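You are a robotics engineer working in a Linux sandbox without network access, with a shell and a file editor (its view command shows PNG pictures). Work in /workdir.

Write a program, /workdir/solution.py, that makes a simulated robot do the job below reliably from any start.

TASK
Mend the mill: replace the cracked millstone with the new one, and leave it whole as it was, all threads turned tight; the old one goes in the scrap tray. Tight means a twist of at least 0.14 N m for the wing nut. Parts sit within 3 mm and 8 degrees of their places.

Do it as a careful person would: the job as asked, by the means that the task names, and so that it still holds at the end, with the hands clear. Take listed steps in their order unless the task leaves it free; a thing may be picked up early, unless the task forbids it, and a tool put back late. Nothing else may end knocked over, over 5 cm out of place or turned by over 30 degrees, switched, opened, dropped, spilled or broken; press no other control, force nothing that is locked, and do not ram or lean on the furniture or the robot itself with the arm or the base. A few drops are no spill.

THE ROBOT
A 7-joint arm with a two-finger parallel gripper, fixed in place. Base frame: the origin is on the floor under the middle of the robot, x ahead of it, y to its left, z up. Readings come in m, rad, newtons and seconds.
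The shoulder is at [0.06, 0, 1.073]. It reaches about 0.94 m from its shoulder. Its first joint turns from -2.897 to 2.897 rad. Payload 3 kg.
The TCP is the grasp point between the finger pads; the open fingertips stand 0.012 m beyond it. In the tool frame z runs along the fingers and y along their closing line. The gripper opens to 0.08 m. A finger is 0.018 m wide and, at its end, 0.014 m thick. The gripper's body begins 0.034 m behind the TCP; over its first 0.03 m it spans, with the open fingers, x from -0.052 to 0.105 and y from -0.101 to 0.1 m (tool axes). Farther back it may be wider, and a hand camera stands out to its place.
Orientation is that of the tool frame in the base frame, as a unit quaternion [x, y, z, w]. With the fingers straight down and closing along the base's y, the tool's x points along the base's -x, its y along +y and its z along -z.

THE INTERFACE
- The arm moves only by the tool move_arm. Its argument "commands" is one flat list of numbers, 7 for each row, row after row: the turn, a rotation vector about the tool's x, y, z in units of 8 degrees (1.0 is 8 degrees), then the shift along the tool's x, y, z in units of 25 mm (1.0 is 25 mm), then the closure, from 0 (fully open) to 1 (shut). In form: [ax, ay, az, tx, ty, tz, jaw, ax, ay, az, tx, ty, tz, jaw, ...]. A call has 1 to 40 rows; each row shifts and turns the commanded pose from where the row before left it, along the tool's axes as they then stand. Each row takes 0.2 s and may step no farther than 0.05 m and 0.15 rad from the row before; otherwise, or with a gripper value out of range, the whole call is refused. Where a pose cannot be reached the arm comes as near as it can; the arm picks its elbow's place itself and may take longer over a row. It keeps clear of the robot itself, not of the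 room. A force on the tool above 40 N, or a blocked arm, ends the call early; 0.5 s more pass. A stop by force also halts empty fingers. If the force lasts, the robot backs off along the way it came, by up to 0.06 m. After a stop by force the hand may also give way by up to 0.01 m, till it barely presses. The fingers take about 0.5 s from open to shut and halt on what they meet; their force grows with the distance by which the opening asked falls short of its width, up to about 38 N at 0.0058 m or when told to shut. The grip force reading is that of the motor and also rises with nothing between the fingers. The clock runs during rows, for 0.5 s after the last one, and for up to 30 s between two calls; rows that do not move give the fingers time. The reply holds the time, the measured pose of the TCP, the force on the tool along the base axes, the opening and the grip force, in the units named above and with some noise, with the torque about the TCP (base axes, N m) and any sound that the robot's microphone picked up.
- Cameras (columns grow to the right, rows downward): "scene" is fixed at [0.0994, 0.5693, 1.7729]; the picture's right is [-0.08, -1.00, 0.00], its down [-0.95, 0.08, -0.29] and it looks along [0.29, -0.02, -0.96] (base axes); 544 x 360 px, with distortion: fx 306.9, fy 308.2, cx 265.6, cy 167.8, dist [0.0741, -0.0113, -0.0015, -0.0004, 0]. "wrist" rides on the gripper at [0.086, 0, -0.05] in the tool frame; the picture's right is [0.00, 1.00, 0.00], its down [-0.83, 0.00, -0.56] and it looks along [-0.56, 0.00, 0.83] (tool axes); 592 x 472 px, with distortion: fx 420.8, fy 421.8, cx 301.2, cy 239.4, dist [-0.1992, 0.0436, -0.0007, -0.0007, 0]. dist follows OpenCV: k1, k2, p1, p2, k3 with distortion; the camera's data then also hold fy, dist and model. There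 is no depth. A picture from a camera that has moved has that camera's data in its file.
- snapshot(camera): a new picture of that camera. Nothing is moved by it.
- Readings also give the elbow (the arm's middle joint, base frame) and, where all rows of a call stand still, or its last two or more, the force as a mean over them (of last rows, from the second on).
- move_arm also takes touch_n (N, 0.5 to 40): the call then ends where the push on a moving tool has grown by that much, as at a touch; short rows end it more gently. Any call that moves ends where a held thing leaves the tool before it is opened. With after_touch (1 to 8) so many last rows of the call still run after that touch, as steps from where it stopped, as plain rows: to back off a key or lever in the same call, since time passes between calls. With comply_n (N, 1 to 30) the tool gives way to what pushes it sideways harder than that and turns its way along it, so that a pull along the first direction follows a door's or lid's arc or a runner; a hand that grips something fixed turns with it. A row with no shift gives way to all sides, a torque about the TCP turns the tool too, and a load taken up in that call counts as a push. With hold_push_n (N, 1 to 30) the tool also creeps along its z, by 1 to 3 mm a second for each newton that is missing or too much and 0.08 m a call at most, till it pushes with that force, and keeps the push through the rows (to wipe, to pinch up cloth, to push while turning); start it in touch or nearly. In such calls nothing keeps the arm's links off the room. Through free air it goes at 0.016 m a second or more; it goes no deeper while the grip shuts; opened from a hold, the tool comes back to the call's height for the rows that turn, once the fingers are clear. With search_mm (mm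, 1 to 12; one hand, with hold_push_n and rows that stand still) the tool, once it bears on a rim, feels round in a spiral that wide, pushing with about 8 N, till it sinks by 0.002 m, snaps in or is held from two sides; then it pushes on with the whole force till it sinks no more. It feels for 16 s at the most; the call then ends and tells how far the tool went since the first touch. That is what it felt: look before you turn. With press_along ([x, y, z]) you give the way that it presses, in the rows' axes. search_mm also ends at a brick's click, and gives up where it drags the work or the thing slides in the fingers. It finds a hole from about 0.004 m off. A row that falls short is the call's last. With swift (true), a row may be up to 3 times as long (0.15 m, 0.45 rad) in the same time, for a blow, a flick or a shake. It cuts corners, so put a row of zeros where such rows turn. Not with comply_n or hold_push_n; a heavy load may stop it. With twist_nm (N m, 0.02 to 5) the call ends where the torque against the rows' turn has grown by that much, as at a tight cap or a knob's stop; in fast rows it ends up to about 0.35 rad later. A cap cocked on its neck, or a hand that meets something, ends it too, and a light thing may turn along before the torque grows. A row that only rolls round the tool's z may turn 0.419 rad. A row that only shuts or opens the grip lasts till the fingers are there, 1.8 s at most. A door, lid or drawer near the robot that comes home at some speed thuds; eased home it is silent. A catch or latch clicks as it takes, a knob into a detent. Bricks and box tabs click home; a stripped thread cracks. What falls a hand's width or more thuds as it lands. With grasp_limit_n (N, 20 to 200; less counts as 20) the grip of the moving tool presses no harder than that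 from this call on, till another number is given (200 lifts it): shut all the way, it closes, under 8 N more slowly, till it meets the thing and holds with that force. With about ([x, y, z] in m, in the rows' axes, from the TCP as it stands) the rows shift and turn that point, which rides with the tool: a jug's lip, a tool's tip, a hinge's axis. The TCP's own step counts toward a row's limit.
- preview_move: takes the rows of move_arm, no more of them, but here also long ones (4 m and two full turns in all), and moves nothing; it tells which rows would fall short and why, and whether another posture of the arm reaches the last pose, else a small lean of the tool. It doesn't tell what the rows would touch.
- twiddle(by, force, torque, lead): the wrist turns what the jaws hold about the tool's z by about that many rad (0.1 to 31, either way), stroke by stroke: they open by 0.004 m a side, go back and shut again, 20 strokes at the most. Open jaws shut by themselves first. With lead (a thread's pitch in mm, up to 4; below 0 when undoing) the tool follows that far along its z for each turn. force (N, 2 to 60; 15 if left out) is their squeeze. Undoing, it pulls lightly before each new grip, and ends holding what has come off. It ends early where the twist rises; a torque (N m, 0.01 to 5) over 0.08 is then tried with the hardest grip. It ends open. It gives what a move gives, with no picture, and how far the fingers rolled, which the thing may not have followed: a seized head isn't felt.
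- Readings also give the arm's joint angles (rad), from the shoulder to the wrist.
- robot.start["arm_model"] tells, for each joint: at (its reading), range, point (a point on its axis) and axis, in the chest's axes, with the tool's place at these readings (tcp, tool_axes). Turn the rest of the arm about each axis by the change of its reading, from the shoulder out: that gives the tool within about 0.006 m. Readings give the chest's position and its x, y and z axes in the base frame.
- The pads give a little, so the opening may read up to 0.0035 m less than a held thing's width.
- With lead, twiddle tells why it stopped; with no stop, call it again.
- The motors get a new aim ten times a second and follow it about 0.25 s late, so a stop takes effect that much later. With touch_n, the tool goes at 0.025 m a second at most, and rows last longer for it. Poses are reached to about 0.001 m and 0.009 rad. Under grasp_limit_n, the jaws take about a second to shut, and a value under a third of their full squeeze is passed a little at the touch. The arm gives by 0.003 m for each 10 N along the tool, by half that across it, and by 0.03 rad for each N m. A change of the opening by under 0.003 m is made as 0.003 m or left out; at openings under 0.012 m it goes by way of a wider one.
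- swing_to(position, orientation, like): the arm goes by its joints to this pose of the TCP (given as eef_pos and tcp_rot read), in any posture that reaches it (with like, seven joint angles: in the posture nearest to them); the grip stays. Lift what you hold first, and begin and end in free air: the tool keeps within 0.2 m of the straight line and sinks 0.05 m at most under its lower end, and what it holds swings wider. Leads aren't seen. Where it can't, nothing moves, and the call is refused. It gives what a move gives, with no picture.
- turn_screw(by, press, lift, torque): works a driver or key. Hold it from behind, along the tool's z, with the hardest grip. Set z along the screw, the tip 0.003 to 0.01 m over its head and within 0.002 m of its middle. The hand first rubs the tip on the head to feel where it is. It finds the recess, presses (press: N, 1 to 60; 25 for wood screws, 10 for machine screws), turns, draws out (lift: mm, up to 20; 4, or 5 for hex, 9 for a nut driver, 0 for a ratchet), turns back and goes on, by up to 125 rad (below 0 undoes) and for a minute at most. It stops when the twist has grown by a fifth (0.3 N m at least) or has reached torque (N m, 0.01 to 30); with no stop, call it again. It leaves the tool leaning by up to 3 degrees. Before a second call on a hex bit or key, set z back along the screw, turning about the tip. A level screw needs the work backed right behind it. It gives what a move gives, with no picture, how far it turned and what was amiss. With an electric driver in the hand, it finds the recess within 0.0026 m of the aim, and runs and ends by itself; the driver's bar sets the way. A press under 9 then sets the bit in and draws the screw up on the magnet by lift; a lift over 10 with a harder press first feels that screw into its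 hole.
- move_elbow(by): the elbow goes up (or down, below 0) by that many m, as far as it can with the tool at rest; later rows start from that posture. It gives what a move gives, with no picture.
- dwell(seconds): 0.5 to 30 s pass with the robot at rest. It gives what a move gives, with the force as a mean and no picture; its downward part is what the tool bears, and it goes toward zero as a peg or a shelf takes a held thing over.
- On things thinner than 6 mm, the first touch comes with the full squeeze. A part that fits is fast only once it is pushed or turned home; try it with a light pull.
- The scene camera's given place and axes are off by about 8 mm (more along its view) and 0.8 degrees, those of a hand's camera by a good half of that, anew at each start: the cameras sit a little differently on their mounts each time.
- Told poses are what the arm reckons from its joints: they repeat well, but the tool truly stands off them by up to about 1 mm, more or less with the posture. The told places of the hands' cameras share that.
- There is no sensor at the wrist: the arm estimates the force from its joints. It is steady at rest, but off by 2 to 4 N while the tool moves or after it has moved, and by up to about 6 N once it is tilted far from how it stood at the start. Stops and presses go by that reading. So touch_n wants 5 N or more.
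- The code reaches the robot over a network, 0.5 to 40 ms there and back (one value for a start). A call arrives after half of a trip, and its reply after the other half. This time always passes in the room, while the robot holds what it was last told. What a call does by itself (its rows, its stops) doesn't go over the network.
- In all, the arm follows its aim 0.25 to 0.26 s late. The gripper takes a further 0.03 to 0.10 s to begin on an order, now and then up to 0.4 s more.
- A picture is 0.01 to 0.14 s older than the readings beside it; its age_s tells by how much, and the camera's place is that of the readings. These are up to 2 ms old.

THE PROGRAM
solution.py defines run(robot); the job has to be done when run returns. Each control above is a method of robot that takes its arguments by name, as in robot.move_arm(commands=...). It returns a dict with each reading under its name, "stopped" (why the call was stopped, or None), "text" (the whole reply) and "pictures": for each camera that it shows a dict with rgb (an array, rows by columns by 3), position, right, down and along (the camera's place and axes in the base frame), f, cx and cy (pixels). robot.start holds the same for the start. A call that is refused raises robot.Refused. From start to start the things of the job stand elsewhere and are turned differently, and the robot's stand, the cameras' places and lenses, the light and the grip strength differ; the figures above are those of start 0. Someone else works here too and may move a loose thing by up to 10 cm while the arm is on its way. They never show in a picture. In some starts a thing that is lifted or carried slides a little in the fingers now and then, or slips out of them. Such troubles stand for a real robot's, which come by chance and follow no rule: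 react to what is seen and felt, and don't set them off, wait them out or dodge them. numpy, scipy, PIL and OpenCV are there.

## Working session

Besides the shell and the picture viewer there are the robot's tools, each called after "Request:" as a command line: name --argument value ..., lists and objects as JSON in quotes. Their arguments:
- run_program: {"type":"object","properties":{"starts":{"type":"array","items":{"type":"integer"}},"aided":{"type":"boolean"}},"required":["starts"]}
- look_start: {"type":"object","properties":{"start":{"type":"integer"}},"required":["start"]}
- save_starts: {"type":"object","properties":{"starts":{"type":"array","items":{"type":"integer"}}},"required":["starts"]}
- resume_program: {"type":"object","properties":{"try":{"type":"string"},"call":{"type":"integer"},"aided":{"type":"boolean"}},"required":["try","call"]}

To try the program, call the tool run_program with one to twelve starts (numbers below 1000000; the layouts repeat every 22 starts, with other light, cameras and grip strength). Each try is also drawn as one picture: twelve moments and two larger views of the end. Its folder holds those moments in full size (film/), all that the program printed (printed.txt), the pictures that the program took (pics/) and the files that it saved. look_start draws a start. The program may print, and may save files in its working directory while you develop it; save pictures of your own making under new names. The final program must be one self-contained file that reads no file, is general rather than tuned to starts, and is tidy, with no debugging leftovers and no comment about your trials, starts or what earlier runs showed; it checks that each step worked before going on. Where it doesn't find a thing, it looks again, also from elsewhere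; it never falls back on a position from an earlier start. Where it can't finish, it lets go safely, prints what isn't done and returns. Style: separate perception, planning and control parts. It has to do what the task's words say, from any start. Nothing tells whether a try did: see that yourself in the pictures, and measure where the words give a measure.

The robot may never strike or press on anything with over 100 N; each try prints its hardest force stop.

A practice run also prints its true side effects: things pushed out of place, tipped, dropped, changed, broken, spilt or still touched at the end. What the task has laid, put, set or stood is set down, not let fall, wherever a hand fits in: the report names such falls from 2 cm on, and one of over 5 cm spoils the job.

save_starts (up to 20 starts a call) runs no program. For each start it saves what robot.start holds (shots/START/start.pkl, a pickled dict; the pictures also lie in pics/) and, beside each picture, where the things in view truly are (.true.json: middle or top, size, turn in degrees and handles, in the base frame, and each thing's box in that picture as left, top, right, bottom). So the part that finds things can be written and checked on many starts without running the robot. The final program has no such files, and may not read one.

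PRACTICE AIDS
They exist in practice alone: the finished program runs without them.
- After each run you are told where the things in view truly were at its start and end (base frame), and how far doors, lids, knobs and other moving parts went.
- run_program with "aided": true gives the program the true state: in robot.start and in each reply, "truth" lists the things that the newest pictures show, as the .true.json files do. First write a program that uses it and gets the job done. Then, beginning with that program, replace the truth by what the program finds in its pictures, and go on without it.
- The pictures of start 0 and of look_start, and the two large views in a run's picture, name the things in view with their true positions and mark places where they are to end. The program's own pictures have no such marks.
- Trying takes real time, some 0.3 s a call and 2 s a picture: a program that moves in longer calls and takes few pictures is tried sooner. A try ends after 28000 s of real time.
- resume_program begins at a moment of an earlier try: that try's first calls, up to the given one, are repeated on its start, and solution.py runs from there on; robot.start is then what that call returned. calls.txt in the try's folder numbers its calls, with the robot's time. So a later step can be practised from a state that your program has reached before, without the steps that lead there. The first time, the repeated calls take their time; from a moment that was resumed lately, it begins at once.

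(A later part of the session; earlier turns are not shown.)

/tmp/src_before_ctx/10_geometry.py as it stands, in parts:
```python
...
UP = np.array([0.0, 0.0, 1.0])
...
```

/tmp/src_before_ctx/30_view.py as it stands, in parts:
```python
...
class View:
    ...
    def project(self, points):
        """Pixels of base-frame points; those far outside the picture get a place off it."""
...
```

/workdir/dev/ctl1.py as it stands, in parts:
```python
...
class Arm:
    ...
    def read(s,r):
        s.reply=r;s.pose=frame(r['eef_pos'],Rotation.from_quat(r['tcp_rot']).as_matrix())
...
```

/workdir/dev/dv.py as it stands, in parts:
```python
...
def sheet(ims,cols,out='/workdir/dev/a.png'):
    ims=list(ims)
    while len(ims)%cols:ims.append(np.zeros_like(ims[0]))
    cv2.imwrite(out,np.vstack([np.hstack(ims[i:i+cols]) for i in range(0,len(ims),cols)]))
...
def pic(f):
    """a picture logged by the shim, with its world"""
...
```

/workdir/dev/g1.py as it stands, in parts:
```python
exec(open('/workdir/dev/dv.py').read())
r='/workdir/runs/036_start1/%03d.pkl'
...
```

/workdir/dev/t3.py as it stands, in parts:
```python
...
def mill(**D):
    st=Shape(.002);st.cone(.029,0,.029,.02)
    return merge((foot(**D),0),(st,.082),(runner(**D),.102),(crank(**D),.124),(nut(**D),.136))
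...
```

```bash
cd /workdir && sed -n '/===== fit the new stone/,/===== fit the runner/p' runs/039_start51/log.txt | grep -v swing | sed 's/stopped in row \([0-9]*\): the force on the tool changed.*/TOUCH \1/' | cut -c1-170 | head -150
```

```text
===== fit the new stone
c234 t361.9 move_7 p[772.0 -236.5 990.2] g68.4 F[-1, 0, 2] Mz0.04 q3 -0.04 q7 1.61  
c239 t371.3 move_7 p[852.1 247.0 836.6] g68.4 F[0, 0, 3] Mz0.05 q3 -0.03 q7 -1.50  
c240 t372.0 move_1 p[852.1 246.9 836.5] g80.1 F[1, -1, 3] Mz0.06 q3 -0.03 q7 -1.50  
c241 pic 026
      SEE new stone q0.99 [853.8 246.5 740.6] yaw[-4.5] tilt[0.3] ERR [0.8 1.5 0.6] yaw [0.5] truetilt 0  
c242 t373.2 move_1 p[853.9 246.6 836.8] g80.1 F[0, 0, 3] Mz0.07 q3 -0.02 q7 -1.51  
c243 t377.7 move_20{'touch_n': 10} p[853.9 247.3 757.7] g80.1 F[-1, 0, 3] Mz0.15 q3 -0.06 q7 -1.45  
c244 pic 027
      SEE new stone q0.96 [853.8 246.2 739.2] yaw[-4.5] tilt[0.2] ERR [0.8 1.2 -0.8] yaw [0.5] truetilt 0  
c245 t379.0 move_1{'touch_n': 10} p[853.9 247.4 756.3] g80.1 F[0, 0, 3] Mz0.02 q3 -0.06 q7 -1.45  
c246 t379.9 move_1{'touch_n': 10} p[853.3 245.5 754.7] g80.1 F[-1, 0, 4] Mz0.00 q3 -0.07 q7 -1.43  
c247 t381.3 move_1 p[853.9 245.5 754.8] g57.0 F[0, 0, 4] Mz-0.07 q3 -0.07 q7 -1.44  
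c248 t384.4 move_11 p[785.1 224.8 990.2] g57.0 F[0, 0, 4] Mz0.14 q3 -0.02 q7 -1.54  
c251 t388.8 move_3 p[659.8 0.4 916.8] g57.0 F[-2, 1, -2] Mz-0.07 q3 -0.01 q7 -0.41  
c252 pic 028
      SEE new stone q0.98 [660.5 0.5 901.1] yaw[-127.9] tilt[0.9] ERR [-0.4 0.5 -0.9] yaw [0.1] truetilt 0 slip [-0.2 -0.4 -0.7] [0.1 0.6 0.3] 
      SEE mill q0.86 [660.2 0.5 739.1] yaw[-127.9] tilt[0.0] ERR [0.2 1.5 -0.9] yaw [0.1] truetilt 0  
c253 t390.6 move_2{'touch_n': 10} p[659.6 0.2 908.5] g57.0 F[-2, 0, -3] Mz0.14 q3 -0.01 q7 -0.40  
c254 t391.4 move_1{'touch_n': 10} p[659.6 0.2 908.7] g57.0 F[-2, 0, -3] Mz0.15 q3 -0.01 q7 -0.40  
c255 t393.7 move_31{'touch_n': 10} p[659.9 -0.6 882.6] g56.8 F[0, 0, -1] Mz-0.02 q3 -0.01 q7 -0.39 TOUCH 9
c256 pic 029
      SEE new stone q0.98 [660.2 -0.3 867.2] yaw[-128.6] tilt[0.3] ERR [0.3 0.7 -0.8] yaw [0.4] truetilt 1 slip [0.3 -0.0 -0.6] [-0.5 0.9 0.9] 
c257 t395.2 move_2{'touch_n': 10} p[660.1 -0.2 887.3] g56.8 F[-3, 0, -2] Mz-0.14 q3 -0.01 q7 -0.39  
c258 t396.0 move_1{'touch_n': 10} p[660.0 0.6 887.0] g56.8 F[-4, -1, -3] Mz-0.13 q3 -0.00 q7 -0.40  
c259 t396.7 move_1{'touch_n': 10} p[660.0 0.6 887.0] g56.8 F[-5, -1, -4] Mz-0.12 q3 -0.00 q7 -0.40  
c260 t398.9 move_37{'touch_n': 10} p[660.4 -0.0 883.4] g56.5 F[-5, -1, 0] Mz0.03 q3 -0.00 q7 -0.40 TOUCH 8
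c261 pic 030
      SEE new stone q0.97 [660.4 -0.1 867.7] yaw[-128.6] tilt[0.3] ERR [-0.6 0.9 -1.3] yaw [0.4] truetilt 1 slip [0.4 -0.2 -0.0] [-1.0 1.0 1.3] 
c262 t400.5 move_2{'touch_n': 10} p[660.4 0.0 885.6] g56.5 F[-7, -2, -5] Mz-0.07 q3 -0.01 q7 -0.40  
c263 t401.2 move_1{'touch_n': 10} p[660.4 0.8 886.3] g56.5 F[-6, -2, -2] Mz0.04 q3 -0.01 q7 -0.40  
c264 t401.9 move_1{'touch_n': 10} p[660.0 0.8 887.2] g56.5 F[-7, -2, -5] Mz0.09 q3 -0.00 q7 -0.41  
c265 t404.0 move_37{'touch_n': 10} p[660.5 0.5 884.6] g56.5 F[-2, -1, -2] Mz-0.04 q3 -0.00 q7 -0.41 TOUCH 8
c266 pic 031
      SEE new stone q0.97 [660.5 0.3 868.9] yaw[-128.3] tilt[0.3] ERR [-0.5 0.2 -1.1] yaw [0.7] truetilt 1 slip [0.6 -0.3 0.1] [-1.2 1.1 1.6] 
c267 t405.4 move_2{'touch_n': 10} p[660.3 0.2 889.1] g56.5 F[-1, -1, -2] Mz-0.13 q3 -0.00 q7 -0.41  
c268 t406.2 move_1{'touch_n': 10} p[660.5 0.4 889.2] g56.5 F[-4, -1, -3] Mz-0.10 q3 -0.00 q7 -0.41  
c269 t406.9 move_1{'touch_n': 10} p[660.5 0.4 889.2] g56.5 F[-4, -1, -3] Mz-0.10 q3 -0.00 q7 -0.41  
c270 t410.4 move_37{'touch_n': 10} p[660.5 0.0 883.4] g56.5 F[-4, -2, 0] Mz-0.09 q3 -0.01 q7 -0.41 TOUCH 15
c271 pic 032
      SEE new stone q0.98 [660.5 -0.1 867.8] yaw[-127.9] tilt[0.3] ERR [-0.4 0.9 -1.2] yaw [0.1] truetilt 1 slip [0.5 -0.1 -0.1] [-1.4 1.1 1.6] 
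c272 t412.0 move_2{'touch_n': 10} p[660.6 0.1 885.7] g56.5 F[-6, -1, -4] Mz-0.13 q3 -0.01 q7 -0.41  
c273 t412.8 move_1{'touch_n': 10} p[660.6 0.1 885.7] g56.5 F[-7, -3, -4] Mz-0.15 q3 -0.01 q7 -0.41  
c274 t413.5 move_1{'touch_n': 10} p[660.7 0.0 887.4] g56.5 F[-7, -3, -4] Mz-0.03 q3 -0.00 q7 -0.41  
c275 t415.6 move_37{'touch_n': 10} p[660.6 0.2 885.0] g56.5 F[-1, 0, -2] Mz0.11 q3 -0.00 q7 -0.41 TOUCH 8
c276 pic 033
      SEE new stone q0.98 [660.7 -0.1 869.0] yaw[-127.7] tilt[0.1] ERR [-0.3 0.9 -1.0] yaw [0.3] truetilt 1 slip [0.3 -0.4 0.3] [-1.3 1.2 1.6] 
c277 t417.1 move_2{'touch_n': 10} p[660.5 -0.0 888.9] g56.5 F[-1, 1, -3] Mz-0.03 q3 -0.00 q7 -0.41  
c278 t417.9 move_1{'touch_n': 10} p[660.2 0.9 889.2] g56.5 F[-2, 0, -2] Mz0.01 q3 -0.00 q7 -0.41  
c279 t418.6 move_1{'touch_n': 10} p[660.2 0.9 889.2] g56.5 F[-2, 0, -2] Mz0.00 q3 -0.00 q7 -0.41  
c280 t422.2 move_37{'touch_n': 10} p[660.7 0.2 883.5] g56.5 F[-4, 0, 0] Mz0.05 q3 -0.01 q7 -0.41 TOUCH 15
c281 pic 034
      SEE new stone q0.98 [660.8 -0.1 867.6] yaw[-127.9] tilt[0.3] ERR [-0.2 1.0 -1.4] yaw [0.1] truetilt 1 slip [0.3 -0.3 0.2] [-1.3 1.1 1.6] 
c282 t423.7 move_2{'touch_n': 10} p[660.8 -0.0 885.7] g56.5 F[-6, 0, -4] Mz-0.02 q3 -0.01 q7 -0.41  
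c283 t424.5 move_1{'touch_n': 10} p[660.7 -0.0 886.0] g56.5 F[-6, -1, -4] Mz-0.10 q3 -0.01 q7 -0.41  
c284 t425.2 move_1{'touch_n': 10} p[660.6 0.5 887.4] g56.3 F[-4, -1, -5] Mz-0.15 q3 -0.01 q7 -0.41  
c285 t427.3 move_37{'touch_n': 10} p[660.7 0.2 884.4] g56.3 F[-1, 1, -2] Mz-0.08 q3 -0.01 q7 -0.41 TOUCH 8
c286 pic 035
      SEE new stone q0.97 [660.7 0.1 868.6] yaw[-128.1] tilt[0.1] ERR [-0.3 0.1 -0.4] yaw [-0.1] truetilt 1 slip [0.4 -0.1 0.1] [-1.3 1.2 1.6] 
c287 t428.9 move_2{'touch_n': 10} p[660.7 -0.0 888.6] g56.3 F[0, 0, -2] Mz-0.11 q3 -0.01 q7 -0.41  
c288 t429.6 move_1{'touch_n': 10} p[660.6 0.9 888.2] g56.3 F[-1, 0, -2] Mz-0.12 q3 -0.01 q7 -0.41  
c289 t430.4 move_1{'touch_n': 10} p[660.5 0.9 888.2] g56.3 F[-1, -1, -2] Mz-0.13 q3 -0.01 q7 -0.41  
c290 t433.9 move_37{'touch_n': 10} p[660.9 -0.3 883.4] g56.3 F[-6, -1, -1] Mz0.05 q3 -0.01 q7 -0.41 TOUCH 15
c291 pic 036
      SEE new stone q0.97 [660.6 -0.6 867.7] yaw[-128.2] tilt[0.5] ERR [-0.3 0.4 -1.3] yaw [0.8] truetilt 1 slip [0.6 -0.1 0.2] [-1.4 1.2 1.5] 
c292 t435.3 move_2{'touch_n': 10} p[660.8 0.2 885.5] g56.3 F[-6, 0, -5] Mz-0.14 q3 -0.01 q7 -0.41  
c293 t436.0 move_1{'touch_n': 10} p[660.4 0.6 886.2] g56.3 F[-6, -2, -3] Mz-0.16 q3 -0.01 q7 -0.41  
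c294 t436.8 move_1{'touch_n': 10} p[660.6 0.9 887.2] g56.3 F[-9, -2, -2] Mz-0.17 q3 -0.01 q7 -0.41  
c295 t438.9 move_37{'touch_n': 10} p[660.9 0.3 884.6] g56.3 F[-1, 1, -3] Mz-0.21 q3 -0.01 q7 -0.41 TOUCH 8
c296 pic 037
      SEE new stone q0.98 [660.6 0.1 869.0] yaw[-127.8] tilt[0.4] ERR [-0.3 0.1 -1.0] yaw [0.2] truetilt 1 slip [0.7 -0.1 0.1] [-1.4 1.2 1.6] 
c297 t440.5 move_2{'touch_n': 10} p[660.5 -0.1 888.8] g56.3 F[-1, 0, -4] Mz-0.27 q3 -0.01 q7 -0.41  
c298 t441.2 move_1{'touch_n': 10} p[660.5 0.7 889.5] g56.3 F[-2, 0, -4] Mz-0.14 q3 -0.01 q7 -0.41  
c299 t441.9 move_1{'touch_n': 10} p[660.5 0.7 889.5] g56.3 F[-2, 0, -3] Mz-0.13 q3 -0.01 q7 -0.41  
c300 t445.5 move_37{'touch_n': 10} p[660.8 0.1 883.4] g56.3 F[-4, 1, 0] Mz-0.03 q3 -0.01 q7 -0.41 TOUCH 15
c301 pic 038
      SEE new stone q0.98 [660.8 -0.0 867.7] yaw[-128.0] tilt[0.3] ERR [-0.1 1.0 -1.3] yaw [0.0] truetilt 1 slip [0.4 -0.2 0.0] [-1.4 1.2 1.7] 
c302 t446.9 move_2{'touch_n': 10} p[660.8 0.2 885.7] g56.3 F[-6, 1, -5] Mz-0.09 q3 -0.01 q7 -0.41  
c303 t447.6 move_1{'touch_n': 10} p[660.8 0.0 886.2] g56.3 F[-5, -1, -4] Mz-0.01 q3 -0.01 q7 -0.41  
c304 t448.3 move_1{'touch_n': 10} p[660.8 0.8 887.6] g56.3 F[-4, -3, -4] Mz-0.12 q3 -0.01 q7 -0.41  
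c305 t449.4 move_37{'touch_n': 10} p[661.0 0.6 886.9] g56.3 F[0, 0, -2] Mz-0.07 q3 -0.01 q7 -0.41 TOUCH 3
c306 pic 039
      SEE new stone q0.98 [660.7 0.2 870.8] yaw[-128.0] tilt[0.4] ERR [-0.2 0.2 -1.2] yaw [0.0] truetilt 1 slip [0.4 -0.3 0.6] [-1.5 1.3 1.8] 
c307 t450.9 move_2{'touch_n': 10} p[660.6 0.5 890.6] g56.3 F[0, 0, -2] Mz-0.08 q3 -0.01 q7 -0.42  
c308 t451.6 move_1{'touch_n': 10} p[660.4 1.0 890.2] g56.3 F[-1, -1, -2] Mz-0.09 q3 -0.01 q7 -0.41  
c309 t452.4 move_1{'touch_n': 10} p[660.4 1.0 890.2] g56.3 F[-1, -1, -2] Mz-0.07 q3 -0.01 q7 -0.41  
c310 t456.0 move_38{'touch_n': 10} p[661.1 0.2 883.4] g56.3 F[-5, -1, 0] Mz-0.06 q3 -0.01 q7 -0.41 TOUCH 16
c311 pic 040
      SEE new stone q0.98 [660.8 -0.1 867.5] yaw[-128.1] tilt[0.4] ERR [-0.1 -0.0 -1.5] yaw [-0.1] truetilt 1 slip [0.5 -0.1 0.3] [-1.5 1.3 1.9] 
##### fit the new stone: the new stone did not go down the spindle
c312 t459.0 move_9{'touch_n': 10} p[662.7 2.1 913.8] g56.3 F[0, 0, -3] Mz-0.24 q3 -0.01 q7 -0.43  
c313 t460.8 move_4 p[663.7 2.8 989.7] g56.3 F[-1, 0, -3] Mz-0.08 q3 -0.01 q7 -0.47  
c315 t464.4 move_7 p[498.0 318.8 836.2] g56.3 F[0, 1, 0] Mz-0.06 q3 0.03 q7 -0.33  
c316 pic 041
      SEE new stone q0.98 [498.4 318.4 820.2] yaw[-91.5] tilt[0.3] ERR [-0.6 0.4 -0.8] yaw [0.5] truetilt 2 slip [0.4 -0.6 0.4] [-1.3 1.2 1.8] 
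c317 t465.6 move_1 p[497.8 318.8 836.3] g56.3 F[0, 1, 0] Mz-0.07 q3 0.03 q7 -0.33  
c318 t470.3 move_21{'touch_n': 10} p[497.9 319.1 755.3] g56.3 F[0, 0, 3] Mz0.18 q3 0.03 q7 -0.29  
c319 t471.3 move_1 p[498.1 319.3 754.6] g79.9 F[0, 1, 2] Mz0.04 q3 0.03 q7 -0.29  
c320 t472.6 move_4 p[498.2 319.8 834.6] g80.1 F[-1, 1, -1] Mz0.02 q3 0.04 q7 -0.32  
c321 pic 042
      SEE new stone q0.99 [498.3 319.0 740.5] yaw[-91.7] tilt[0.1] ERR [-0.7 1.0 0.5] yaw [0.3] truetilt 0  
c322 t475.5 move_8 p[497.9 319.5 990.6] g80.1 F[-1, 0, -1] Mz-0.09 q3 0.05 q7 -0.41  
c324 t478.4 move_7 p[498.1 318.9 837.2] g80.1 F[0, 0, 2] Mz0.01 q3 0.03 q7 -0.46  
c325 t479.1 move_1 p[498.0 318.7 836.8] g80.1 F[0, 0, 1] Mz0.03 q3 0.03 q7 -0.46  
c326 pic 043
      SEE new stone q0.99 [498.6 318.9 740.6] yaw[-91.7] tilt[0.2] ERR [-0.4 1.0 0.6] yaw [0.3] truetilt 0  
c327 t480.2 move_1 p[498.0 318.7 836.8] g80.1 F[0, 0, 1] Mz0.03 q3 0.03 q7 -0.46  
c328 t484.8 move_20{'touch_n': 10} p[498.3 318.3 757.6] g80.1 F[0, 1, 2] Mz-0.15 q3 0.02 q7 -0.41  
c329 pic 044
      SEE new stone q0.97 [498.5 318.7 739.4] yaw[-91.6] tilt[0.2] ERR [-0.5 0.8 -0.6] yaw [0.4] truetilt 0  
c330 t486.0 move_1{'touch_n': 10} p[498.2 318.3 756.2] g80.1 F[0, 0, 2] Mz-0.06 q3 0.02 q7 -0.41  
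c331 t486.8 move_1{'touch_n': 10} p[498.8 319.3 755.9] g80.1 F[0, 1, 2] Mz-0.01 q3 0.02 q7 -0.41  
c332 t488.2 move_1 p[498.6 318.9 755.9] g59.4 F[0, 0, 2] Mz-0.06 q3 0.02 q7 -0.41  
c333 t491.2 move_11 p[497.2 319.4 989.8] g59.4 F[0, 0, 0] Mz-0.17 q3 0.02 q7 -0.58  
c335 t494.2 move_3 p[659.9 0.2 918.0] g59.4 F[-1, 0, -2] Mz-0.09 q3 -0.01 q7 -0.59  
c336 pic 045
      SEE new stone q0.98 [660.3 -0.1 901.0] yaw[-127.9] tilt[1.1] ERR [0.4 0.1 -1.0] yaw [0.1] truetilt 0 slip [-0.7 -0.4 0.7] [-0.4 1.0 0.0] 
      SEE mill q0.85 [660.7 0.6 739.1] yaw[-127.7] tilt[0.0] ERR [0.7 0.6 -0.9] yaw [0.3] truetilt 0  
c337 t495.9 move_2{'touch_n': 10} p[660.8 0.6 909.3] g59.4 F[-1, 0, -1] Mz0.00 q3 -0.00 q7 -0.58  
c338 t496.6 move_1{'touch_n': 10} p[661.0 0.5 909.5] g59.4 F[0, 1, -1] Mz0.00 q3 -0.00 q7 -0.58  
c339 t498.9 move_31{'touch_n': 10} p[660.4 0.1 884.4] g59.4 F[-6, -1, 2] Mz0.16 q3 -0.00 q7 -0.57 TOUCH 9
c340 pic 046
      SEE new stone q0.99 [660.9 0.5 867.8] yaw[-128.0] tilt[0.5] ERR [-0.0 0.6 -0.2] yaw [-0.0] truetilt 1 slip [-0.7 -0.1 0.1] [-0.5 1.2 0.1] 
c341 t500.5 move_2{'touch_n': 10} p[660.5 0.2 886.5] g59.4 F[-2, -1, -3] Mz-0.01 q3 -0.00 q7 -0.57  
c342 t501.2 move_1{'touch_n': 10} p[660.6 0.1 886.7] g59.4 F[-3, -2, -4] Mz0.00 q3 -0.00 q7 -0.58  
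c343 t502.0 move_1{'touch_n': 10} p[660.4 0.2 888.2] g59.4 F[-4, -1, -3] Mz0.03 q3 -0.00 q7 -0.57  
c344 t505.3 move_37{'touch_n': 10} p[660.5 0.2 884.4] g59.4 F[-6, -1, 1] Mz0.11 q3 -0.00 q7 -0.57 TOUCH 14
c345 pic 047
      SEE new stone q0.98 [661.1 0.8 867.8] yaw[-127.6] tilt[0.7] ERR [-0.0 0.7 -1.2] yaw [0.4] truetilt 1 slip [-0.7 0.0 0.2] [-0.6 0.9 0.0] 
c346 t506.9 move_2{'touch_n': 10} p[660.4 0.6 885.8] g59.4 F[-6, -2, -4] Mz0.04 q3 -0.00 q7 -0.57  
c347 t507.6 move_1{'touch_n': 10} p[660.5 0.6 886.2] g59.4 F[-8, -1, -1] Mz0.01 q3 -0.00 q7 -0.57  
c348 t508.3 move_1{'touch_n': 10} p[660.8 0.6 887.6] g59.4 F[-6, -1, -4] Mz-0.06 q3 -0.00 q7 -0.57  
c349 t510.6 move_37{'touch_n': 10} p[660.7 0.6 885.5] g59.4 F[-2, -1, -2] Mz0.05 q3 -0.00 q7 -0.57 TOUCH 9
c350 pic 048
      SEE new stone q1.00 [661.4 1.3 868.7] yaw[-127.9] tilt[2.7] ERR [0.1 0.9 -1.3] yaw [0.1] truetilt 3 slip [-1.1 -0.1 0.0] [-0.5 -2.2 0.1] 
c351 t512.2 move_2{'touch_n': 10} p[660.2 1.2 889.2] g59.4 F[-2, -3, -4] Mz-0.22 q3 -0.00 q7 -0.57  
c352 t512.9 move_1{'touch_n': 10} p[660.5 1.6 889.6] g59.4 F[-2, -5, 0] Mz-0.04 q3 -0.01 q7 -0.56  
c353 t513.7 move_1{'touch_n': 10} p[660.5 1.6 889.6] g59.4 F[-2, -5, -1] Mz-0.05 q3 -0.01 q7 -0.56  
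c354 t517.0 move_37{'touch_n': 10} p[661.1 1.1 884.8] g59.4 F[-5, -1, 0] Mz0.14 q3 -0.01 q7 -0.57 TOUCH 14
c355 pic 049
      SEE new stone q1.00 [661.5 1.3 868.1] yaw[-127.9] tilt[4.3] ERR [0.0 0.8 -0.9] yaw [0.1] truetilt 5 slip [-1.1 -0.1 -0.1] [-0.2 -5.9 0.2] 
c356 t518.6 move_2{'touch_n': 10} p[661.2 1.3 887.3] g59.4 F[-5, -4, -4] Mz-0.02 q3 -0.01 q7 -0.57  
c357 t519.5 move_2{'touch_n': 10} p[661.7 1.7 887.8] g59.4 F[-6, -4, -3] Mz-0.12 q3 -0.03 q7 -0.57  
c358 t520.2 move_1{'touch_n': 10} p[661.8 1.7 888.3] g59.4 F[-5, -4, -3] Mz-0.15 q3 -0.02 q7 -0.58  
c359 t521.3 move_37{'touch_n': 10} p[661.9 1.7 888.2] g59.4 F[-1, 0, -2] Mz-0.20 q3 -0.03 q7 -0.58 TOUCH 3
c360 pic 050
      SEE new stone q1.00 [661.5 1.2 871.4] yaw[-127.8] tilt[4.6] ERR [-0.0 0.5 -0.6] yaw [0.2] truetilt 5 slip [-1.3 -0.1 -0.3] [0.0 -10.8 0.2] 
c361 t522.9 move_2{'touch_n': 10} p[661.8 1.6 892.2] g59.4 F[-1, 1, -2] Mz-0.07 q3 -0.03 q7 -0.59  
c362 t523.8 move_2{'touch_n': 10} p[662.2 2.6 891.9] g59.4 F[-2, -1, -2] Mz-0.24 q3 -0.04 q7 -0.59  
c363 t524.5 move_1{'touch_n': 10} p[662.2 2.6 892.0] g59.4 F[-2, -1, -2] Mz-0.24 q3 -0.04 q7 -0.59  
```

```bash
cd /workdir && cat dev/th.py; for r in 033 036 039; do python dev/th.py $r; done 2>&1 | cut -c1-260
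```

```text
import re,sys,glob,numpy as np
for f in sorted(sum([glob.glob('/workdir/runs/%s*/log.txt'%a) for a in sys.argv[1:]],[])):
    t=open(f).read();o=f[14:-8]
    for sec in t.split('===== ')[1:]:
        if not sec.startswith(('fit','screw')):continue
        o+=' | '+sec[4:14].split('\n')[0].replace('the ','')+':';mill=None
        for l in sec.split('\n'):
            m=re.search(r'SEE (.*?) q\S+ \[(\S+) (\S+) (\S+)\]',l)
            if m and m[1]=='mill':mill=np.array(m.groups()[1:],float);o+=' /'
            elif m and 'slip' in l and mill is not None:
                d=np.array(m.groups()[1:],float)-mill
                if np.hypot(*d[:2])<6:o+=' %.0f'%d[2]+('?' if 'REJ' in l else '')
            if '#####' in l:o+=' X'
    print(o)
033_start23 | new st: / 82 | runner: / 102 | crank: / 124 | w wing: / 143
033_start25 | new st: / 82 | runner: / 102 | crank: / 129 130 129 130 X X X 177 / 124 | w wing: / 143
033_start26 | new st: X / 82 | runner: / 103 | crank: / 123 | w wing: / 144
033_start31 | new st: / 87 82 | runner: / 102 | crank: / 124 | w wing: / 144
033_start33 | new st: / 82 | runner: / 102 | crank: / 123 | w wing: / 144
033_start34 | new st: / 82 | runner: X / 102 | crank: / 124 | w wing: / 143
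036_start0 | new st: / 82 | runner: / 102 | crank: X X X / 123 | w on w: / 144
036_start1
036_start3 | new st: X X X / 82 | runner: / 102 | crank: / 124 | w on w: X / 144
036_start9 | new st: X X / 162 / 88 82 | runner: / 102 | crank: X X X X / 125 | w on w: / 143
039_start46 | new st: / 88 88 87 88 89 82 | runner: / 148 103 | crank: / 124 | w on w: / 144
039_start48 | new st: / 87 82 | runner: / 102 | crank: / 124 | w on w: X / 144
039_start49 | new st: / 128 88 88 82 | runner: / 102 | crank: / 130 124 | w on w: / 147 146 143
039_start50
039_start51 | new st: / 128 129 130 129 130 128 130 129 130 129 132 128 X 162 / 129 129 130 129 132 129 X 162 / 82 | runner: / 114 102 | crank: / 142 128 132 124 | w on w: / 143
039_start59 | new st: / 87 86 88 88 87 88 88 87 89 88 90 92 X 162 / 89 82 | runner: / 103 | crank: / 124 | w on w: / 144
```

```bash
cd /workdir && OMP_NUM_THREADS=1 python - <<'E'
exec(open('/workdir/dev/dv.py').read())
ims=[]
def crop(f,pt,half):
    v=pic('/workdir/runs/'+f+'.pkl');w=v.world;c=v.project(pt(w));s=480/2/half
    im=(255*(v.d['rgb'][:,:,::-1]/255.)**.8).astype(np.uint8)
    im=cv2.warpAffine(im,np.array([[s,0,240-s*c[0]],[0,s,240-s*c[1]]]),(480,480),flags=cv2.INTER_CUBIC)
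    for h in (0.082,0.102,0.124,0.13,0.136,0.144,0.15):
        p=(v.project(w.mill.position+h*UP)-c)*s+240;cv2.putText(im,'-%d'%(h*1e3),(int(p[0])+70,int(p[1])+4),0,0.4,(0,255,255),1)
    cv2.putText(im,f,(3,14),0,0.45,(0,255,255),1);ims.append(im)
for f in ('039_start51/028','039_start51/029','039_start51/050'):crop(f,lambda w:w.mill.position+0.15*UP,70)
for f in ('032_start0/028','032_start0/029','032_start0/030'):crop(f,lambda w:w.mill.position+0.12*UP,40)
sheet(ims,3)
E
```

```text
(no output)
```

View /workdir/dev/a.png

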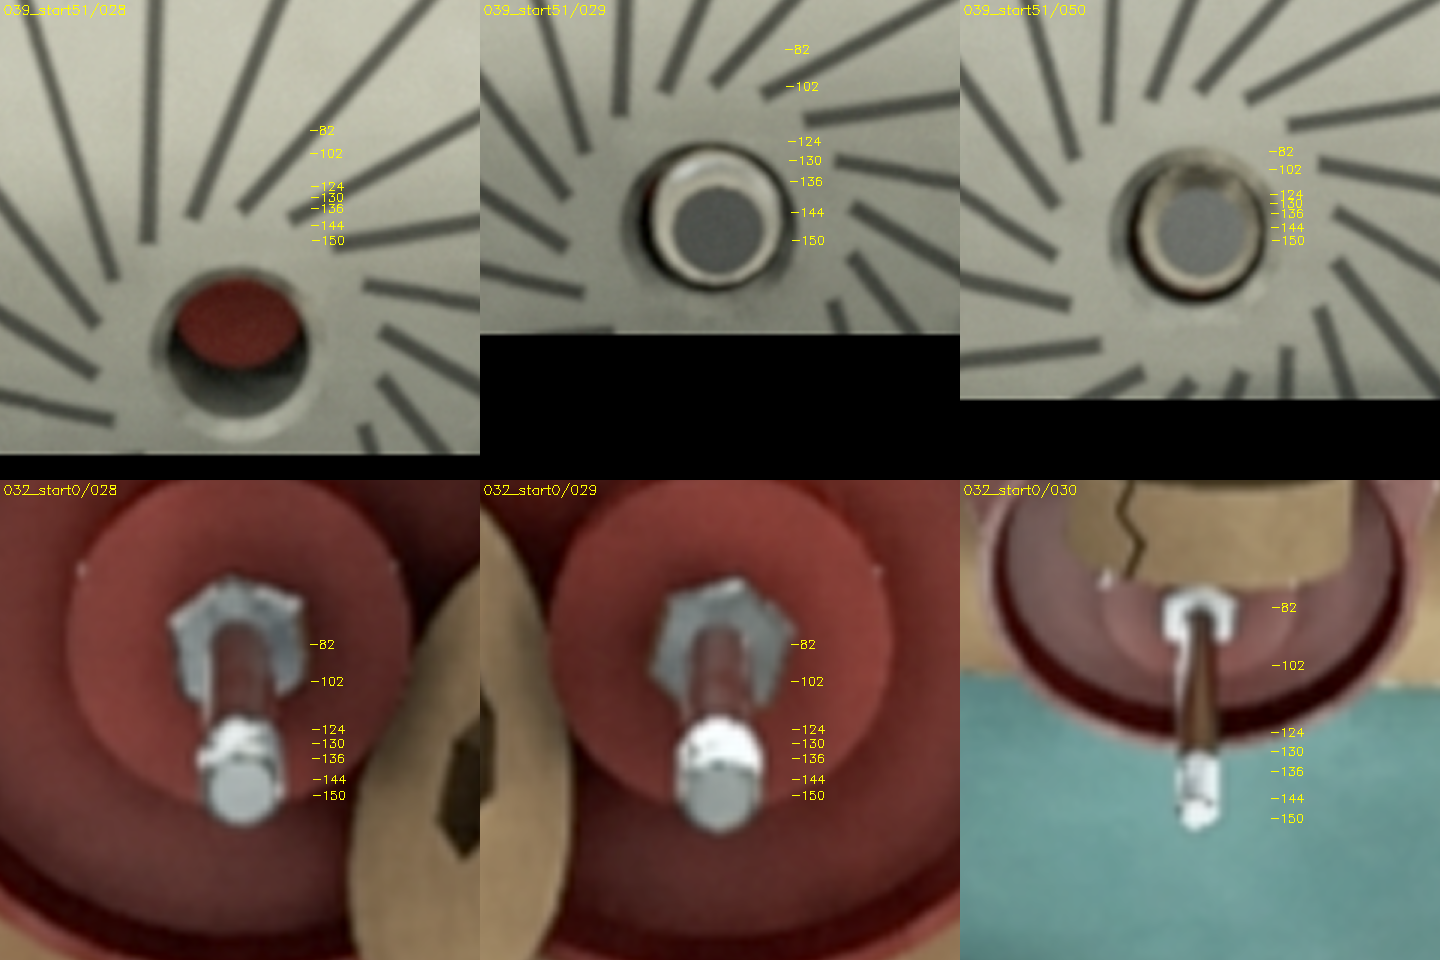

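```bash
cd /workdir && grep -l 'search_mm' runs/*/solution.py | tr '\n' ' '; echo; grep -l 'comply_n' runs/*/solution.py | tr '\n' ' '; echo; sed -n '/===== fit the new stone/,/===== fit the runner/p' runs/039_start59/log.txt | grep -v swing | sed 's/stopped in row \([0-9]*\): the force on the tool changed.*/TOUCH \1/' | cut -c1-150 | sed -n '16,90p'
```

```text
c242 pic 026
      SEE new stone q0.98 [614.2 548.2 902.4] yaw[108.9] tilt[1.6] ERR [0.2 0.9 -0.6] yaw [0.9] truetilt 0 slip [-0.0 0.1 0.1] [-0.2 1.2 -0.3] 
      SEE mill q0.92 [614.1 548.2 739.6] yaw[-31.1] tilt[0.0] ERR [0.1 0.2 -0.4] yaw [-0.1] truetilt 0  
c243 t371.4 move_3{'touch_n': 10} p[614.5 548.3 909.4] g59.7 F[-1, 1, -1] Mz0.03 q3 0.01 q7 1.33  
c244 t372.2 move_1{'touch_n': 10} p[614.5 548.3 909.5] g59.7 F[-1, 0, -2] Mz0.03 q3 0.01 q7 1.33  
c245 t378.9 move_31{'touch_n': 10} p[613.8 548.5 842.6] g59.7 F[-5, 0, 1] Mz0.03 q3 0.04 q7 1.26 TOUCH 31
c246 pic 027
      SEE new stone q0.99 [614.2 548.1 826.8] yaw[108.8] tilt[0.7] ERR [0.3 0.0 -0.2] yaw [0.8] truetilt 0 slip [0.0 0.4 -0.3] [-0.4 1.8 -0.2] 
c247 t380.4 move_2{'touch_n': 10} p[614.5 548.1 844.7] g59.7 F[-4, 2, -3] Mz0.12 q3 0.04 q7 1.26  
c248 t382.2 move_6{'touch_n': 10} p[614.7 548.7 844.1] g59.7 F[-6, -1, -1] Mz-0.07 q3 0.05 q7 1.39  
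c249 t382.9 move_1{'touch_n': 10} p[614.6 548.9 847.5] g59.7 F[-6, 1, -3] Mz-0.08 q3 0.06 q7 1.38  
c250 t386.5 move_15{'touch_n': 10} p[614.8 548.8 842.0] g59.7 F[-7, 1, 2] Mz-0.08 q3 0.06 q7 1.38 TOUCH 15
c251 pic 028
      SEE new stone q0.98 [614.9 548.3 826.1] yaw[88.9] tilt[0.1] ERR [-0.1 0.3 -0.9] yaw [0.9] truetilt 1 slip [-0.0 0.3 -0.1] [-0.5 1.6 -0.4] 
c252 t388.0 move_2{'touch_n': 10} p[614.8 548.8 842.1] g59.7 F[-8, 0, -3] Mz-0.09 q3 0.06 q7 1.38  
c253 t391.0 move_12{'touch_n': 10} p[614.5 548.5 845.1] g59.7 F[-6, 0, 0] Mz0.22 q3 0.05 q7 1.20  
c254 t391.7 move_1{'touch_n': 10} p[614.5 548.6 845.0] g59.7 F[-5, 0, -2] Mz0.21 q3 0.05 q7 1.20  
c255 t394.1 move_15{'touch_n': 10} p[614.3 548.5 843.2] g59.7 F[-3, 0, 0] Mz0.19 q3 0.05 q7 1.19 TOUCH 9
c256 pic 029
      SEE new stone q0.98 [614.7 547.9 827.2] yaw[128.7] tilt[0.1] ERR [-0.3 -0.1 -0.8] yaw [0.7] truetilt 0 slip [-0.2 0.2 -0.2] [-0.6 1.5 -0.4] 
c257 t395.7 move_2{'touch_n': 10} p[614.2 548.9 843.9] g59.7 F[-5, -3, -3] Mz0.10 q3 0.05 q7 1.20  
c258 t397.4 move_6{'touch_n': 10} p[614.4 549.3 845.5] g59.7 F[-4, -1, -3] Mz-0.04 q3 0.06 q7 1.28  
c259 t398.1 move_1{'touch_n': 10} p[614.6 549.2 846.8] g59.7 F[-4, 0, -2] Mz0.01 q3 0.07 q7 1.28  
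c260 t400.5 move_15{'touch_n': 10} p[614.5 549.0 843.0] g59.7 F[-4, -2, 0] Mz0.00 q3 0.07 q7 1.28 TOUCH 9
c261 pic 030
      SEE new stone q0.99 [614.8 548.5 827.4] yaw[108.8] tilt[0.7] ERR [-0.1 0.4 -0.6] yaw [0.8] truetilt 0 slip [0.1 0.3 -0.4] [-0.7 1.9 -0.3] 
c262 t401.9 move_2{'touch_n': 10} p[614.4 549.3 843.5] g59.7 F[-6, -5, -4] Mz-0.02 q3 0.07 q7 1.29  
c263 t403.7 move_6{'touch_n': 10} p[614.1 549.7 845.4] g59.7 F[-2, -2, -2] Mz-0.14 q3 0.09 q7 1.40  
c264 t404.4 move_1{'touch_n': 10} p[614.2 549.8 847.3] g59.7 F[-2, 0, -2] Mz0.00 q3 0.09 q7 1.39  
c265 t406.8 move_15{'touch_n': 10} p[614.4 549.6 842.1] g59.7 F[-3, -2, 1] Mz0.06 q3 0.09 q7 1.39 TOUCH 9
c266 pic 031
      SEE new stone q0.97 [614.7 548.9 826.4] yaw[88.9] tilt[0.7] ERR [-0.3 -0.2 -0.6] yaw [0.9] truetilt 1 slip [0.1 0.5 -0.4] [-0.8 2.5 -0.3] 
c267 t408.4 move_2{'touch_n': 10} p[614.9 549.7 843.7] g59.7 F[-5, -6, -2] Mz-0.07 q3 0.09 q7 1.40  
c268 t411.3 move_12{'touch_n': 10} p[613.4 549.8 846.5] g59.7 F[-6, -4, -1] Mz0.01 q3 0.07 q7 1.21  
c269 t412.0 move_1{'touch_n': 10} p[613.4 549.8 846.5] g59.7 F[-6, -1, -1] Mz0.00 q3 0.07 q7 1.21  
c270 t414.3 move_15{'touch_n': 10} p[614.2 549.4 843.0] g59.7 F[-8, -4, 2] Mz0.15 q3 0.07 q7 1.22 TOUCH 9
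c271 pic 032
      SEE new stone q0.96 [614.6 548.2 827.4] yaw[128.8] tilt[0.1] ERR [-0.4 0.2 -0.6] yaw [0.8] truetilt 0 slip [-0.1 -0.1 -0.6] [-1.1 2.6 -0.2] 
c272 t415.9 move_2{'touch_n': 10} p[614.2 549.5 843.0] g59.7 F[-8, -6, -3] Mz0.16 q3 0.07 q7 1.22  
c273 t417.6 move_6{'touch_n': 10} p[614.1 550.1 843.9] g59.7 F[-2, -3, -3] Mz0.09 q3 0.08 q7 1.31  
c274 t418.3 move_1{'touch_n': 10} p[614.0 550.1 847.7] g59.7 F[-4, -2, -2] Mz-0.03 q3 0.08 q7 1.31  
c275 t420.6 move_15{'touch_n': 10} p[614.3 550.0 843.3] g59.7 F[-5, -1, 0] Mz-0.06 q3 0.09 q7 1.30 TOUCH 9
c276 pic 033
      SEE new stone q0.98 [614.9 549.1 827.7] yaw[108.8] tilt[2.3] ERR [-0.0 0.6 -0.4] yaw [0.8] truetilt 2 slip [-0.0 0.4 -0.5] [-1.3 4.9 -0.3] 
c277 t422.2 move_2{'touch_n': 10} p[614.2 549.9 844.5] g59.7 F[-7, -4, -5] Mz-0.04 q3 0.08 q7 1.31  
c278 t423.9 move_6{'touch_n': 10} p[614.7 550.3 845.5] g59.7 F[-5, -3, -3] Mz-0.14 q3 0.07 q7 1.50  
c279 t424.6 move_1{'touch_n': 10} p[614.7 550.4 848.7] g59.7 F[-3, -1, -3] Mz0.05 q3 0.07 q7 1.50  
c280 t427.0 move_15{'touch_n': 10} p[614.8 550.4 842.5] g59.7 F[-3, -3, 0] Mz-0.08 q3 0.07 q7 1.49 TOUCH 9
c281 pic 034
      SEE new stone q0.98 [614.7 549.0 827.0] yaw[88.8] tilt[1.1] ERR [-0.3 -0.1 -0.0] yaw [0.8] truetilt 1 slip [0.3 0.2 -0.3] [-1.4 5.9 -0.3] 
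c282 t428.6 move_2{'touch_n': 10} p[615.1 551.0 845.1] g59.7 F[-4, -6, -4] Mz-0.04 q3 0.07 q7 1.50  
c283 t431.5 move_12{'touch_n': 10} p[613.1 550.8 846.7] g59.7 F[-6, -6, -1] Mz0.09 q3 0.07 q7 1.25  
c284 t432.2 move_1{'touch_n': 10} p[613.1 550.8 846.7] g59.7 F[-4, -2, -2] Mz0.10 q3 0.07 q7 1.25  
c285 t433.3 move_15{'touch_n': 10} p[613.6 550.6 844.2] g59.7 F[-3, -5, -1] Mz0.13 q3 0.07 q7 1.25 TOUCH 3
c286 pic 035
      SEE new stone q0.99 [614.5 549.1 828.6] yaw[128.7] tilt[2.8] ERR [-0.2 -0.3 -0.4] yaw [0.7] truetilt 3 slip [0.1 0.2 -0.4] [-1.8 8.6 -0.5] 
c287 t434.7 move_2{'touch_n': 10} p[613.6 550.7 845.2] g59.7 F[-5, -8, -5] Mz0.04 q3 0.07 q7 1.25  
c288 t436.5 move_6{'touch_n': 10} p[613.7 551.6 847.9] g59.7 F[-3, -3, -3] Mz-0.02 q3 0.04 q7 1.42  
c289 t437.2 move_1{'touch_n': 10} p[613.7 551.6 847.9] g59.7 F[-2, -1, -3] Mz0.01 q3 0.04 q7 1.43  
c290 t438.6 move_16{'touch_n': 10} p[613.5 551.6 843.0] g59.7 F[0, -2, -2] Mz0.14 q3 0.04 q7 1.42 TOUCH 5
c291 pic 036
      SEE new stone q0.98 [614.5 549.2 827.7] yaw[108.8] tilt[1.1] ERR [0.5 0.1 -0.3] yaw [0.8] truetilt 1 slip [0.2 0.5 -0.4] [-1.9 10.0 -0.4] 
c292 t440.2 move_2{'touch_n': 10} p[613.0 551.5 846.4] g59.7 F[1, -3, -4] Mz0.12 q3 0.04 q7 1.43  
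c293 t441.9 move_6{'touch_n': 10} p[613.5 551.3 847.0] g59.7 F[1, 0, -4] Mz0.06 q3 0.02 q7 1.62  
c294 t442.6 move_1{'touch_n': 10} p[613.5 551.2 846.8] g59.7 F[-1, -1, -4] Mz0.00 q3 0.01 q7 1.64  
c295 t443.9 move_15{'touch_n': 10} p[614.8 551.5 844.7] g59.7 F[-3, -2, -2] Mz-0.04 q3 0.01 q7 1.64 TOUCH 4
c296 pic 037
      SEE new stone q0.98 [614.8 549.0 829.1] yaw[88.7] tilt[1.7] ERR [-0.2 0.7 -0.9] yaw [0.7] truetilt 2 slip [0.3 0.5 -0.0] [-1.9 11.6 -0.3] 
c297 t445.2 move_2{'touch_n': 10} p[614.9 551.4 848.6] g59.7 F[-3, 0, -4] Mz-0.09 q3 0.01 q7 1.64  
c298 t448.1 move_12{'touch_n': 10} p[613.4 550.5 848.3] g59.7 F[-2, 0, -1] Mz0.09 q3 0.05 q7 1.30  
c299 t448.9 move_1{'touch_n': 10} p[612.7 549.8 848.3] g59.7 F[1, -1, -2] Mz0.17 q3 0.04 q7 1.30  
c300 t449.9 move_16{'touch_n': 10} p[613.2 550.2 846.9] g59.7 F[-1, -1, -1] Mz0.15 q3 0.04 q7 1.30 TOUCH 3
c301 pic 038
      SEE new stone q0.98 [615.3 547.6 831.5] yaw[128.7] tilt[1.7] ERR [0.1 -0.2 -0.5] yaw [0.7] truetilt 2 slip [0.0 0.4 -0.3] [-2.2 9.9 -0.1] 
##### fit the new stone: the new stone did not go down the spindle
```

```bash
cd /workdir && sed -n '/===== fit the new stone/,/===== fit the runner/p' runs/039_start46/log.txt | grep -v swing | sed 's/stopped in row \([0-9]*\): the force on the tool changed.*/TOUCH \1/' | cut -c1-150 | sed -n '16,60p'
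```

```text
c276 pic 031
      SEE new stone q0.99 [691.1 -46.4 901.2] yaw[-2.5] tilt[0.4] ERR [0.2 -1.4 0.2] yaw [0.5] truetilt 0 slip [-0.3 -0.4 0.2] [-0.1 0.1 -0.1] 
      SEE mill q0.88 [691.0 -46.6 739.5] yaw[-22.9] tilt[0.0] ERR [0.0 -0.6 -0.5] yaw [0.1] truetilt 0  
c277 t399.5 move_2{'touch_n': 10} p[690.8 -46.1 909.6] g57.6 F[-1, 0, -1] Mz0.13 q3 -0.01 q7 -0.70  
c278 t400.2 move_1{'touch_n': 10} p[690.8 -46.1 909.7] g57.6 F[-1, 0, -1] Mz0.12 q3 -0.01 q7 -0.70  
c279 t406.9 move_31{'touch_n': 10} p[690.6 -46.4 843.5] g57.6 F[-3, 0, 2] Mz0.17 q3 -0.01 q7 -0.66 TOUCH 31
c280 pic 032
      SEE new stone q0.99 [690.9 -47.0 827.3] yaw[-2.5] tilt[0.0] ERR [-0.1 -1.0 0.3] yaw [0.5] truetilt 0 slip [0.1 -0.5 0.4] [-0.1 0.1 -0.2] 
c281 t408.4 move_2{'touch_n': 10} p[691.3 -45.9 846.5] g57.6 F[-2, 0, -2] Mz0.23 q3 -0.01 q7 -0.66  
c282 t410.1 move_6{'touch_n': 10} p[691.2 -45.8 847.2] g57.6 F[-4, -2, -2] Mz0.13 q3 -0.03 q7 -0.50  
c283 t410.8 move_1{'touch_n': 10} p[691.2 -45.8 847.2] g57.6 F[-4, -2, -2] Mz0.12 q3 -0.03 q7 -0.50  
c284 t413.0 move_15{'touch_n': 10} p[691.6 -46.0 844.0] g57.6 F[-7, 1, 3] Mz0.04 q3 -0.03 q7 -0.51 TOUCH 8
c285 pic 033
      SEE new stone q1.00 [691.5 -46.3 827.6] yaw[-22.5] tilt[0.6] ERR [-0.4 -1.2 -0.4] yaw [0.5] truetilt 0 slip [-0.1 -0.1 0.4] [-0.1 0.2 -0.2] 
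c286 t414.5 move_2{'touch_n': 10} p[691.6 -46.1 844.1] g57.6 F[-7, 0, -3] Mz0.05 q3 -0.03 q7 -0.51  
c287 t417.4 move_12{'touch_n': 10} p[691.4 -46.3 845.1] g57.6 F[-5, -3, -1] Mz0.06 q3 -0.02 q7 -0.78  
c288 t418.1 move_1{'touch_n': 10} p[691.1 -45.9 848.4] g57.6 F[-3, -4, -1] Mz0.23 q3 -0.02 q7 -0.78  
c289 t421.5 move_15{'touch_n': 10} p[691.4 -46.2 843.0] g57.6 F[-6, -2, 3] Mz0.17 q3 -0.02 q7 -0.77 TOUCH 14
c290 pic 034
      SEE new stone q0.99 [691.7 -46.3 826.9] yaw[17.6] tilt[0.2] ERR [-0.3 -1.3 -0.1] yaw [0.6] truetilt 0 slip [0.0 -0.2 0.1] [-0.1 0.1 -0.2] 
c291 t423.0 move_2{'touch_n': 10} p[691.6 -46.1 843.5] g57.6 F[-8, -4, -2] Mz0.22 q3 -0.02 q7 -0.78  
c292 t424.7 move_6{'touch_n': 10} p[691.4 -46.0 845.5] g57.6 F[-6, -4, -1] Mz0.14 q3 -0.02 q7 -0.67  
c293 t425.4 move_1{'touch_n': 10} p[691.3 -45.9 845.7] g57.6 F[-6, -4, -3] Mz0.20 q3 -0.02 q7 -0.66  
c294 t427.6 move_15{'touch_n': 10} p[691.3 -46.1 844.2] g57.6 F[-4, -2, -1] Mz0.13 q3 -0.02 q7 -0.66 TOUCH 8
c295 pic 035
      SEE new stone q0.99 [691.6 -46.2 827.9] yaw[-2.6] tilt[0.1] ERR [-0.4 -1.2 -0.1] yaw [0.4] truetilt 0 slip [-0.2 -0.3 0.2] [-0.0 0.1 -0.1] 
c296 t429.1 move_2{'touch_n': 10} p[691.5 -45.9 848.6] g57.6 F[-3, -1, -2] Mz0.23 q3 -0.02 q7 -0.67  
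c297 t430.8 move_6{'touch_n': 10} p[691.0 -45.8 847.6] g57.6 F[-1, 1, -2] Mz0.10 q3 -0.04 q7 -0.50  
c298 t431.5 move_1{'touch_n': 10} p[691.0 -45.6 847.7] g57.6 F[-1, 1, -2] Mz0.10 q3 -0.04 q7 -0.51  
c299 t432.6 move_15{'touch_n': 10} p[691.5 -46.0 844.6] g57.6 F[-5, 0, 0] Mz0.20 q3 -0.04 q7 -0.51 TOUCH 3
c300 pic 036
      SEE new stone q0.99 [691.7 -46.1 828.7] yaw[-22.5] tilt[0.1] ERR [-0.3 -1.1 -0.3] yaw [0.5] truetilt 0 slip [0.0 -0.2 -0.1] [0.0 0.1 -0.1] 
c301 t434.1 move_2{'touch_n': 10} p[691.1 -45.3 847.6] g57.6 F[-2, -2, -3] Mz0.16 q3 -0.04 q7 -0.51  
c302 t437.0 move_12{'touch_n': 10} p[690.8 -45.4 848.0] g57.6 F[0, -4, -2] Mz0.24 q3 -0.03 q7 -0.78  
c303 t437.8 move_1{'touch_n': 10} p[691.1 -45.6 848.3] g57.6 F[-2, -3, -3] Mz0.24 q3 -0.03 q7 -0.79  
c304 t441.4 move_16{'touch_n': 10} p[691.3 -45.8 837.9] g57.6 F[-4, -3, 1] Mz0.24 q3 -0.03 q7 -0.78  
c305 pic 037
      SEE new stone q0.98 [691.6 -46.1 822.0] yaw[17.3] tilt[0.3] ERR [0.6 -1.1 0.0] yaw [0.3] truetilt 0 slip [0.3 -0.3 0.1] [-0.1 0.4 -0.1] 
c306 t443.4 move_1 p[691.3 -45.8 838.0] g80.0 F[-2, -1, -1] Mz0.22 q3 -0.03 q7 -0.78  
c307 t444.7 move_4 p[691.0 -45.2 918.2] g80.0 F[-2, 1, 0] Mz0.30 q3 -0.02 q7 -0.86  
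c308 pic 038
      SEE new stone q0.98 [691.5 -46.4 823.2] yaw[17.2] tilt[0.1] ERR [0.5 -1.4 1.2] yaw [0.2] truetilt 0  
===== fit the runner
```

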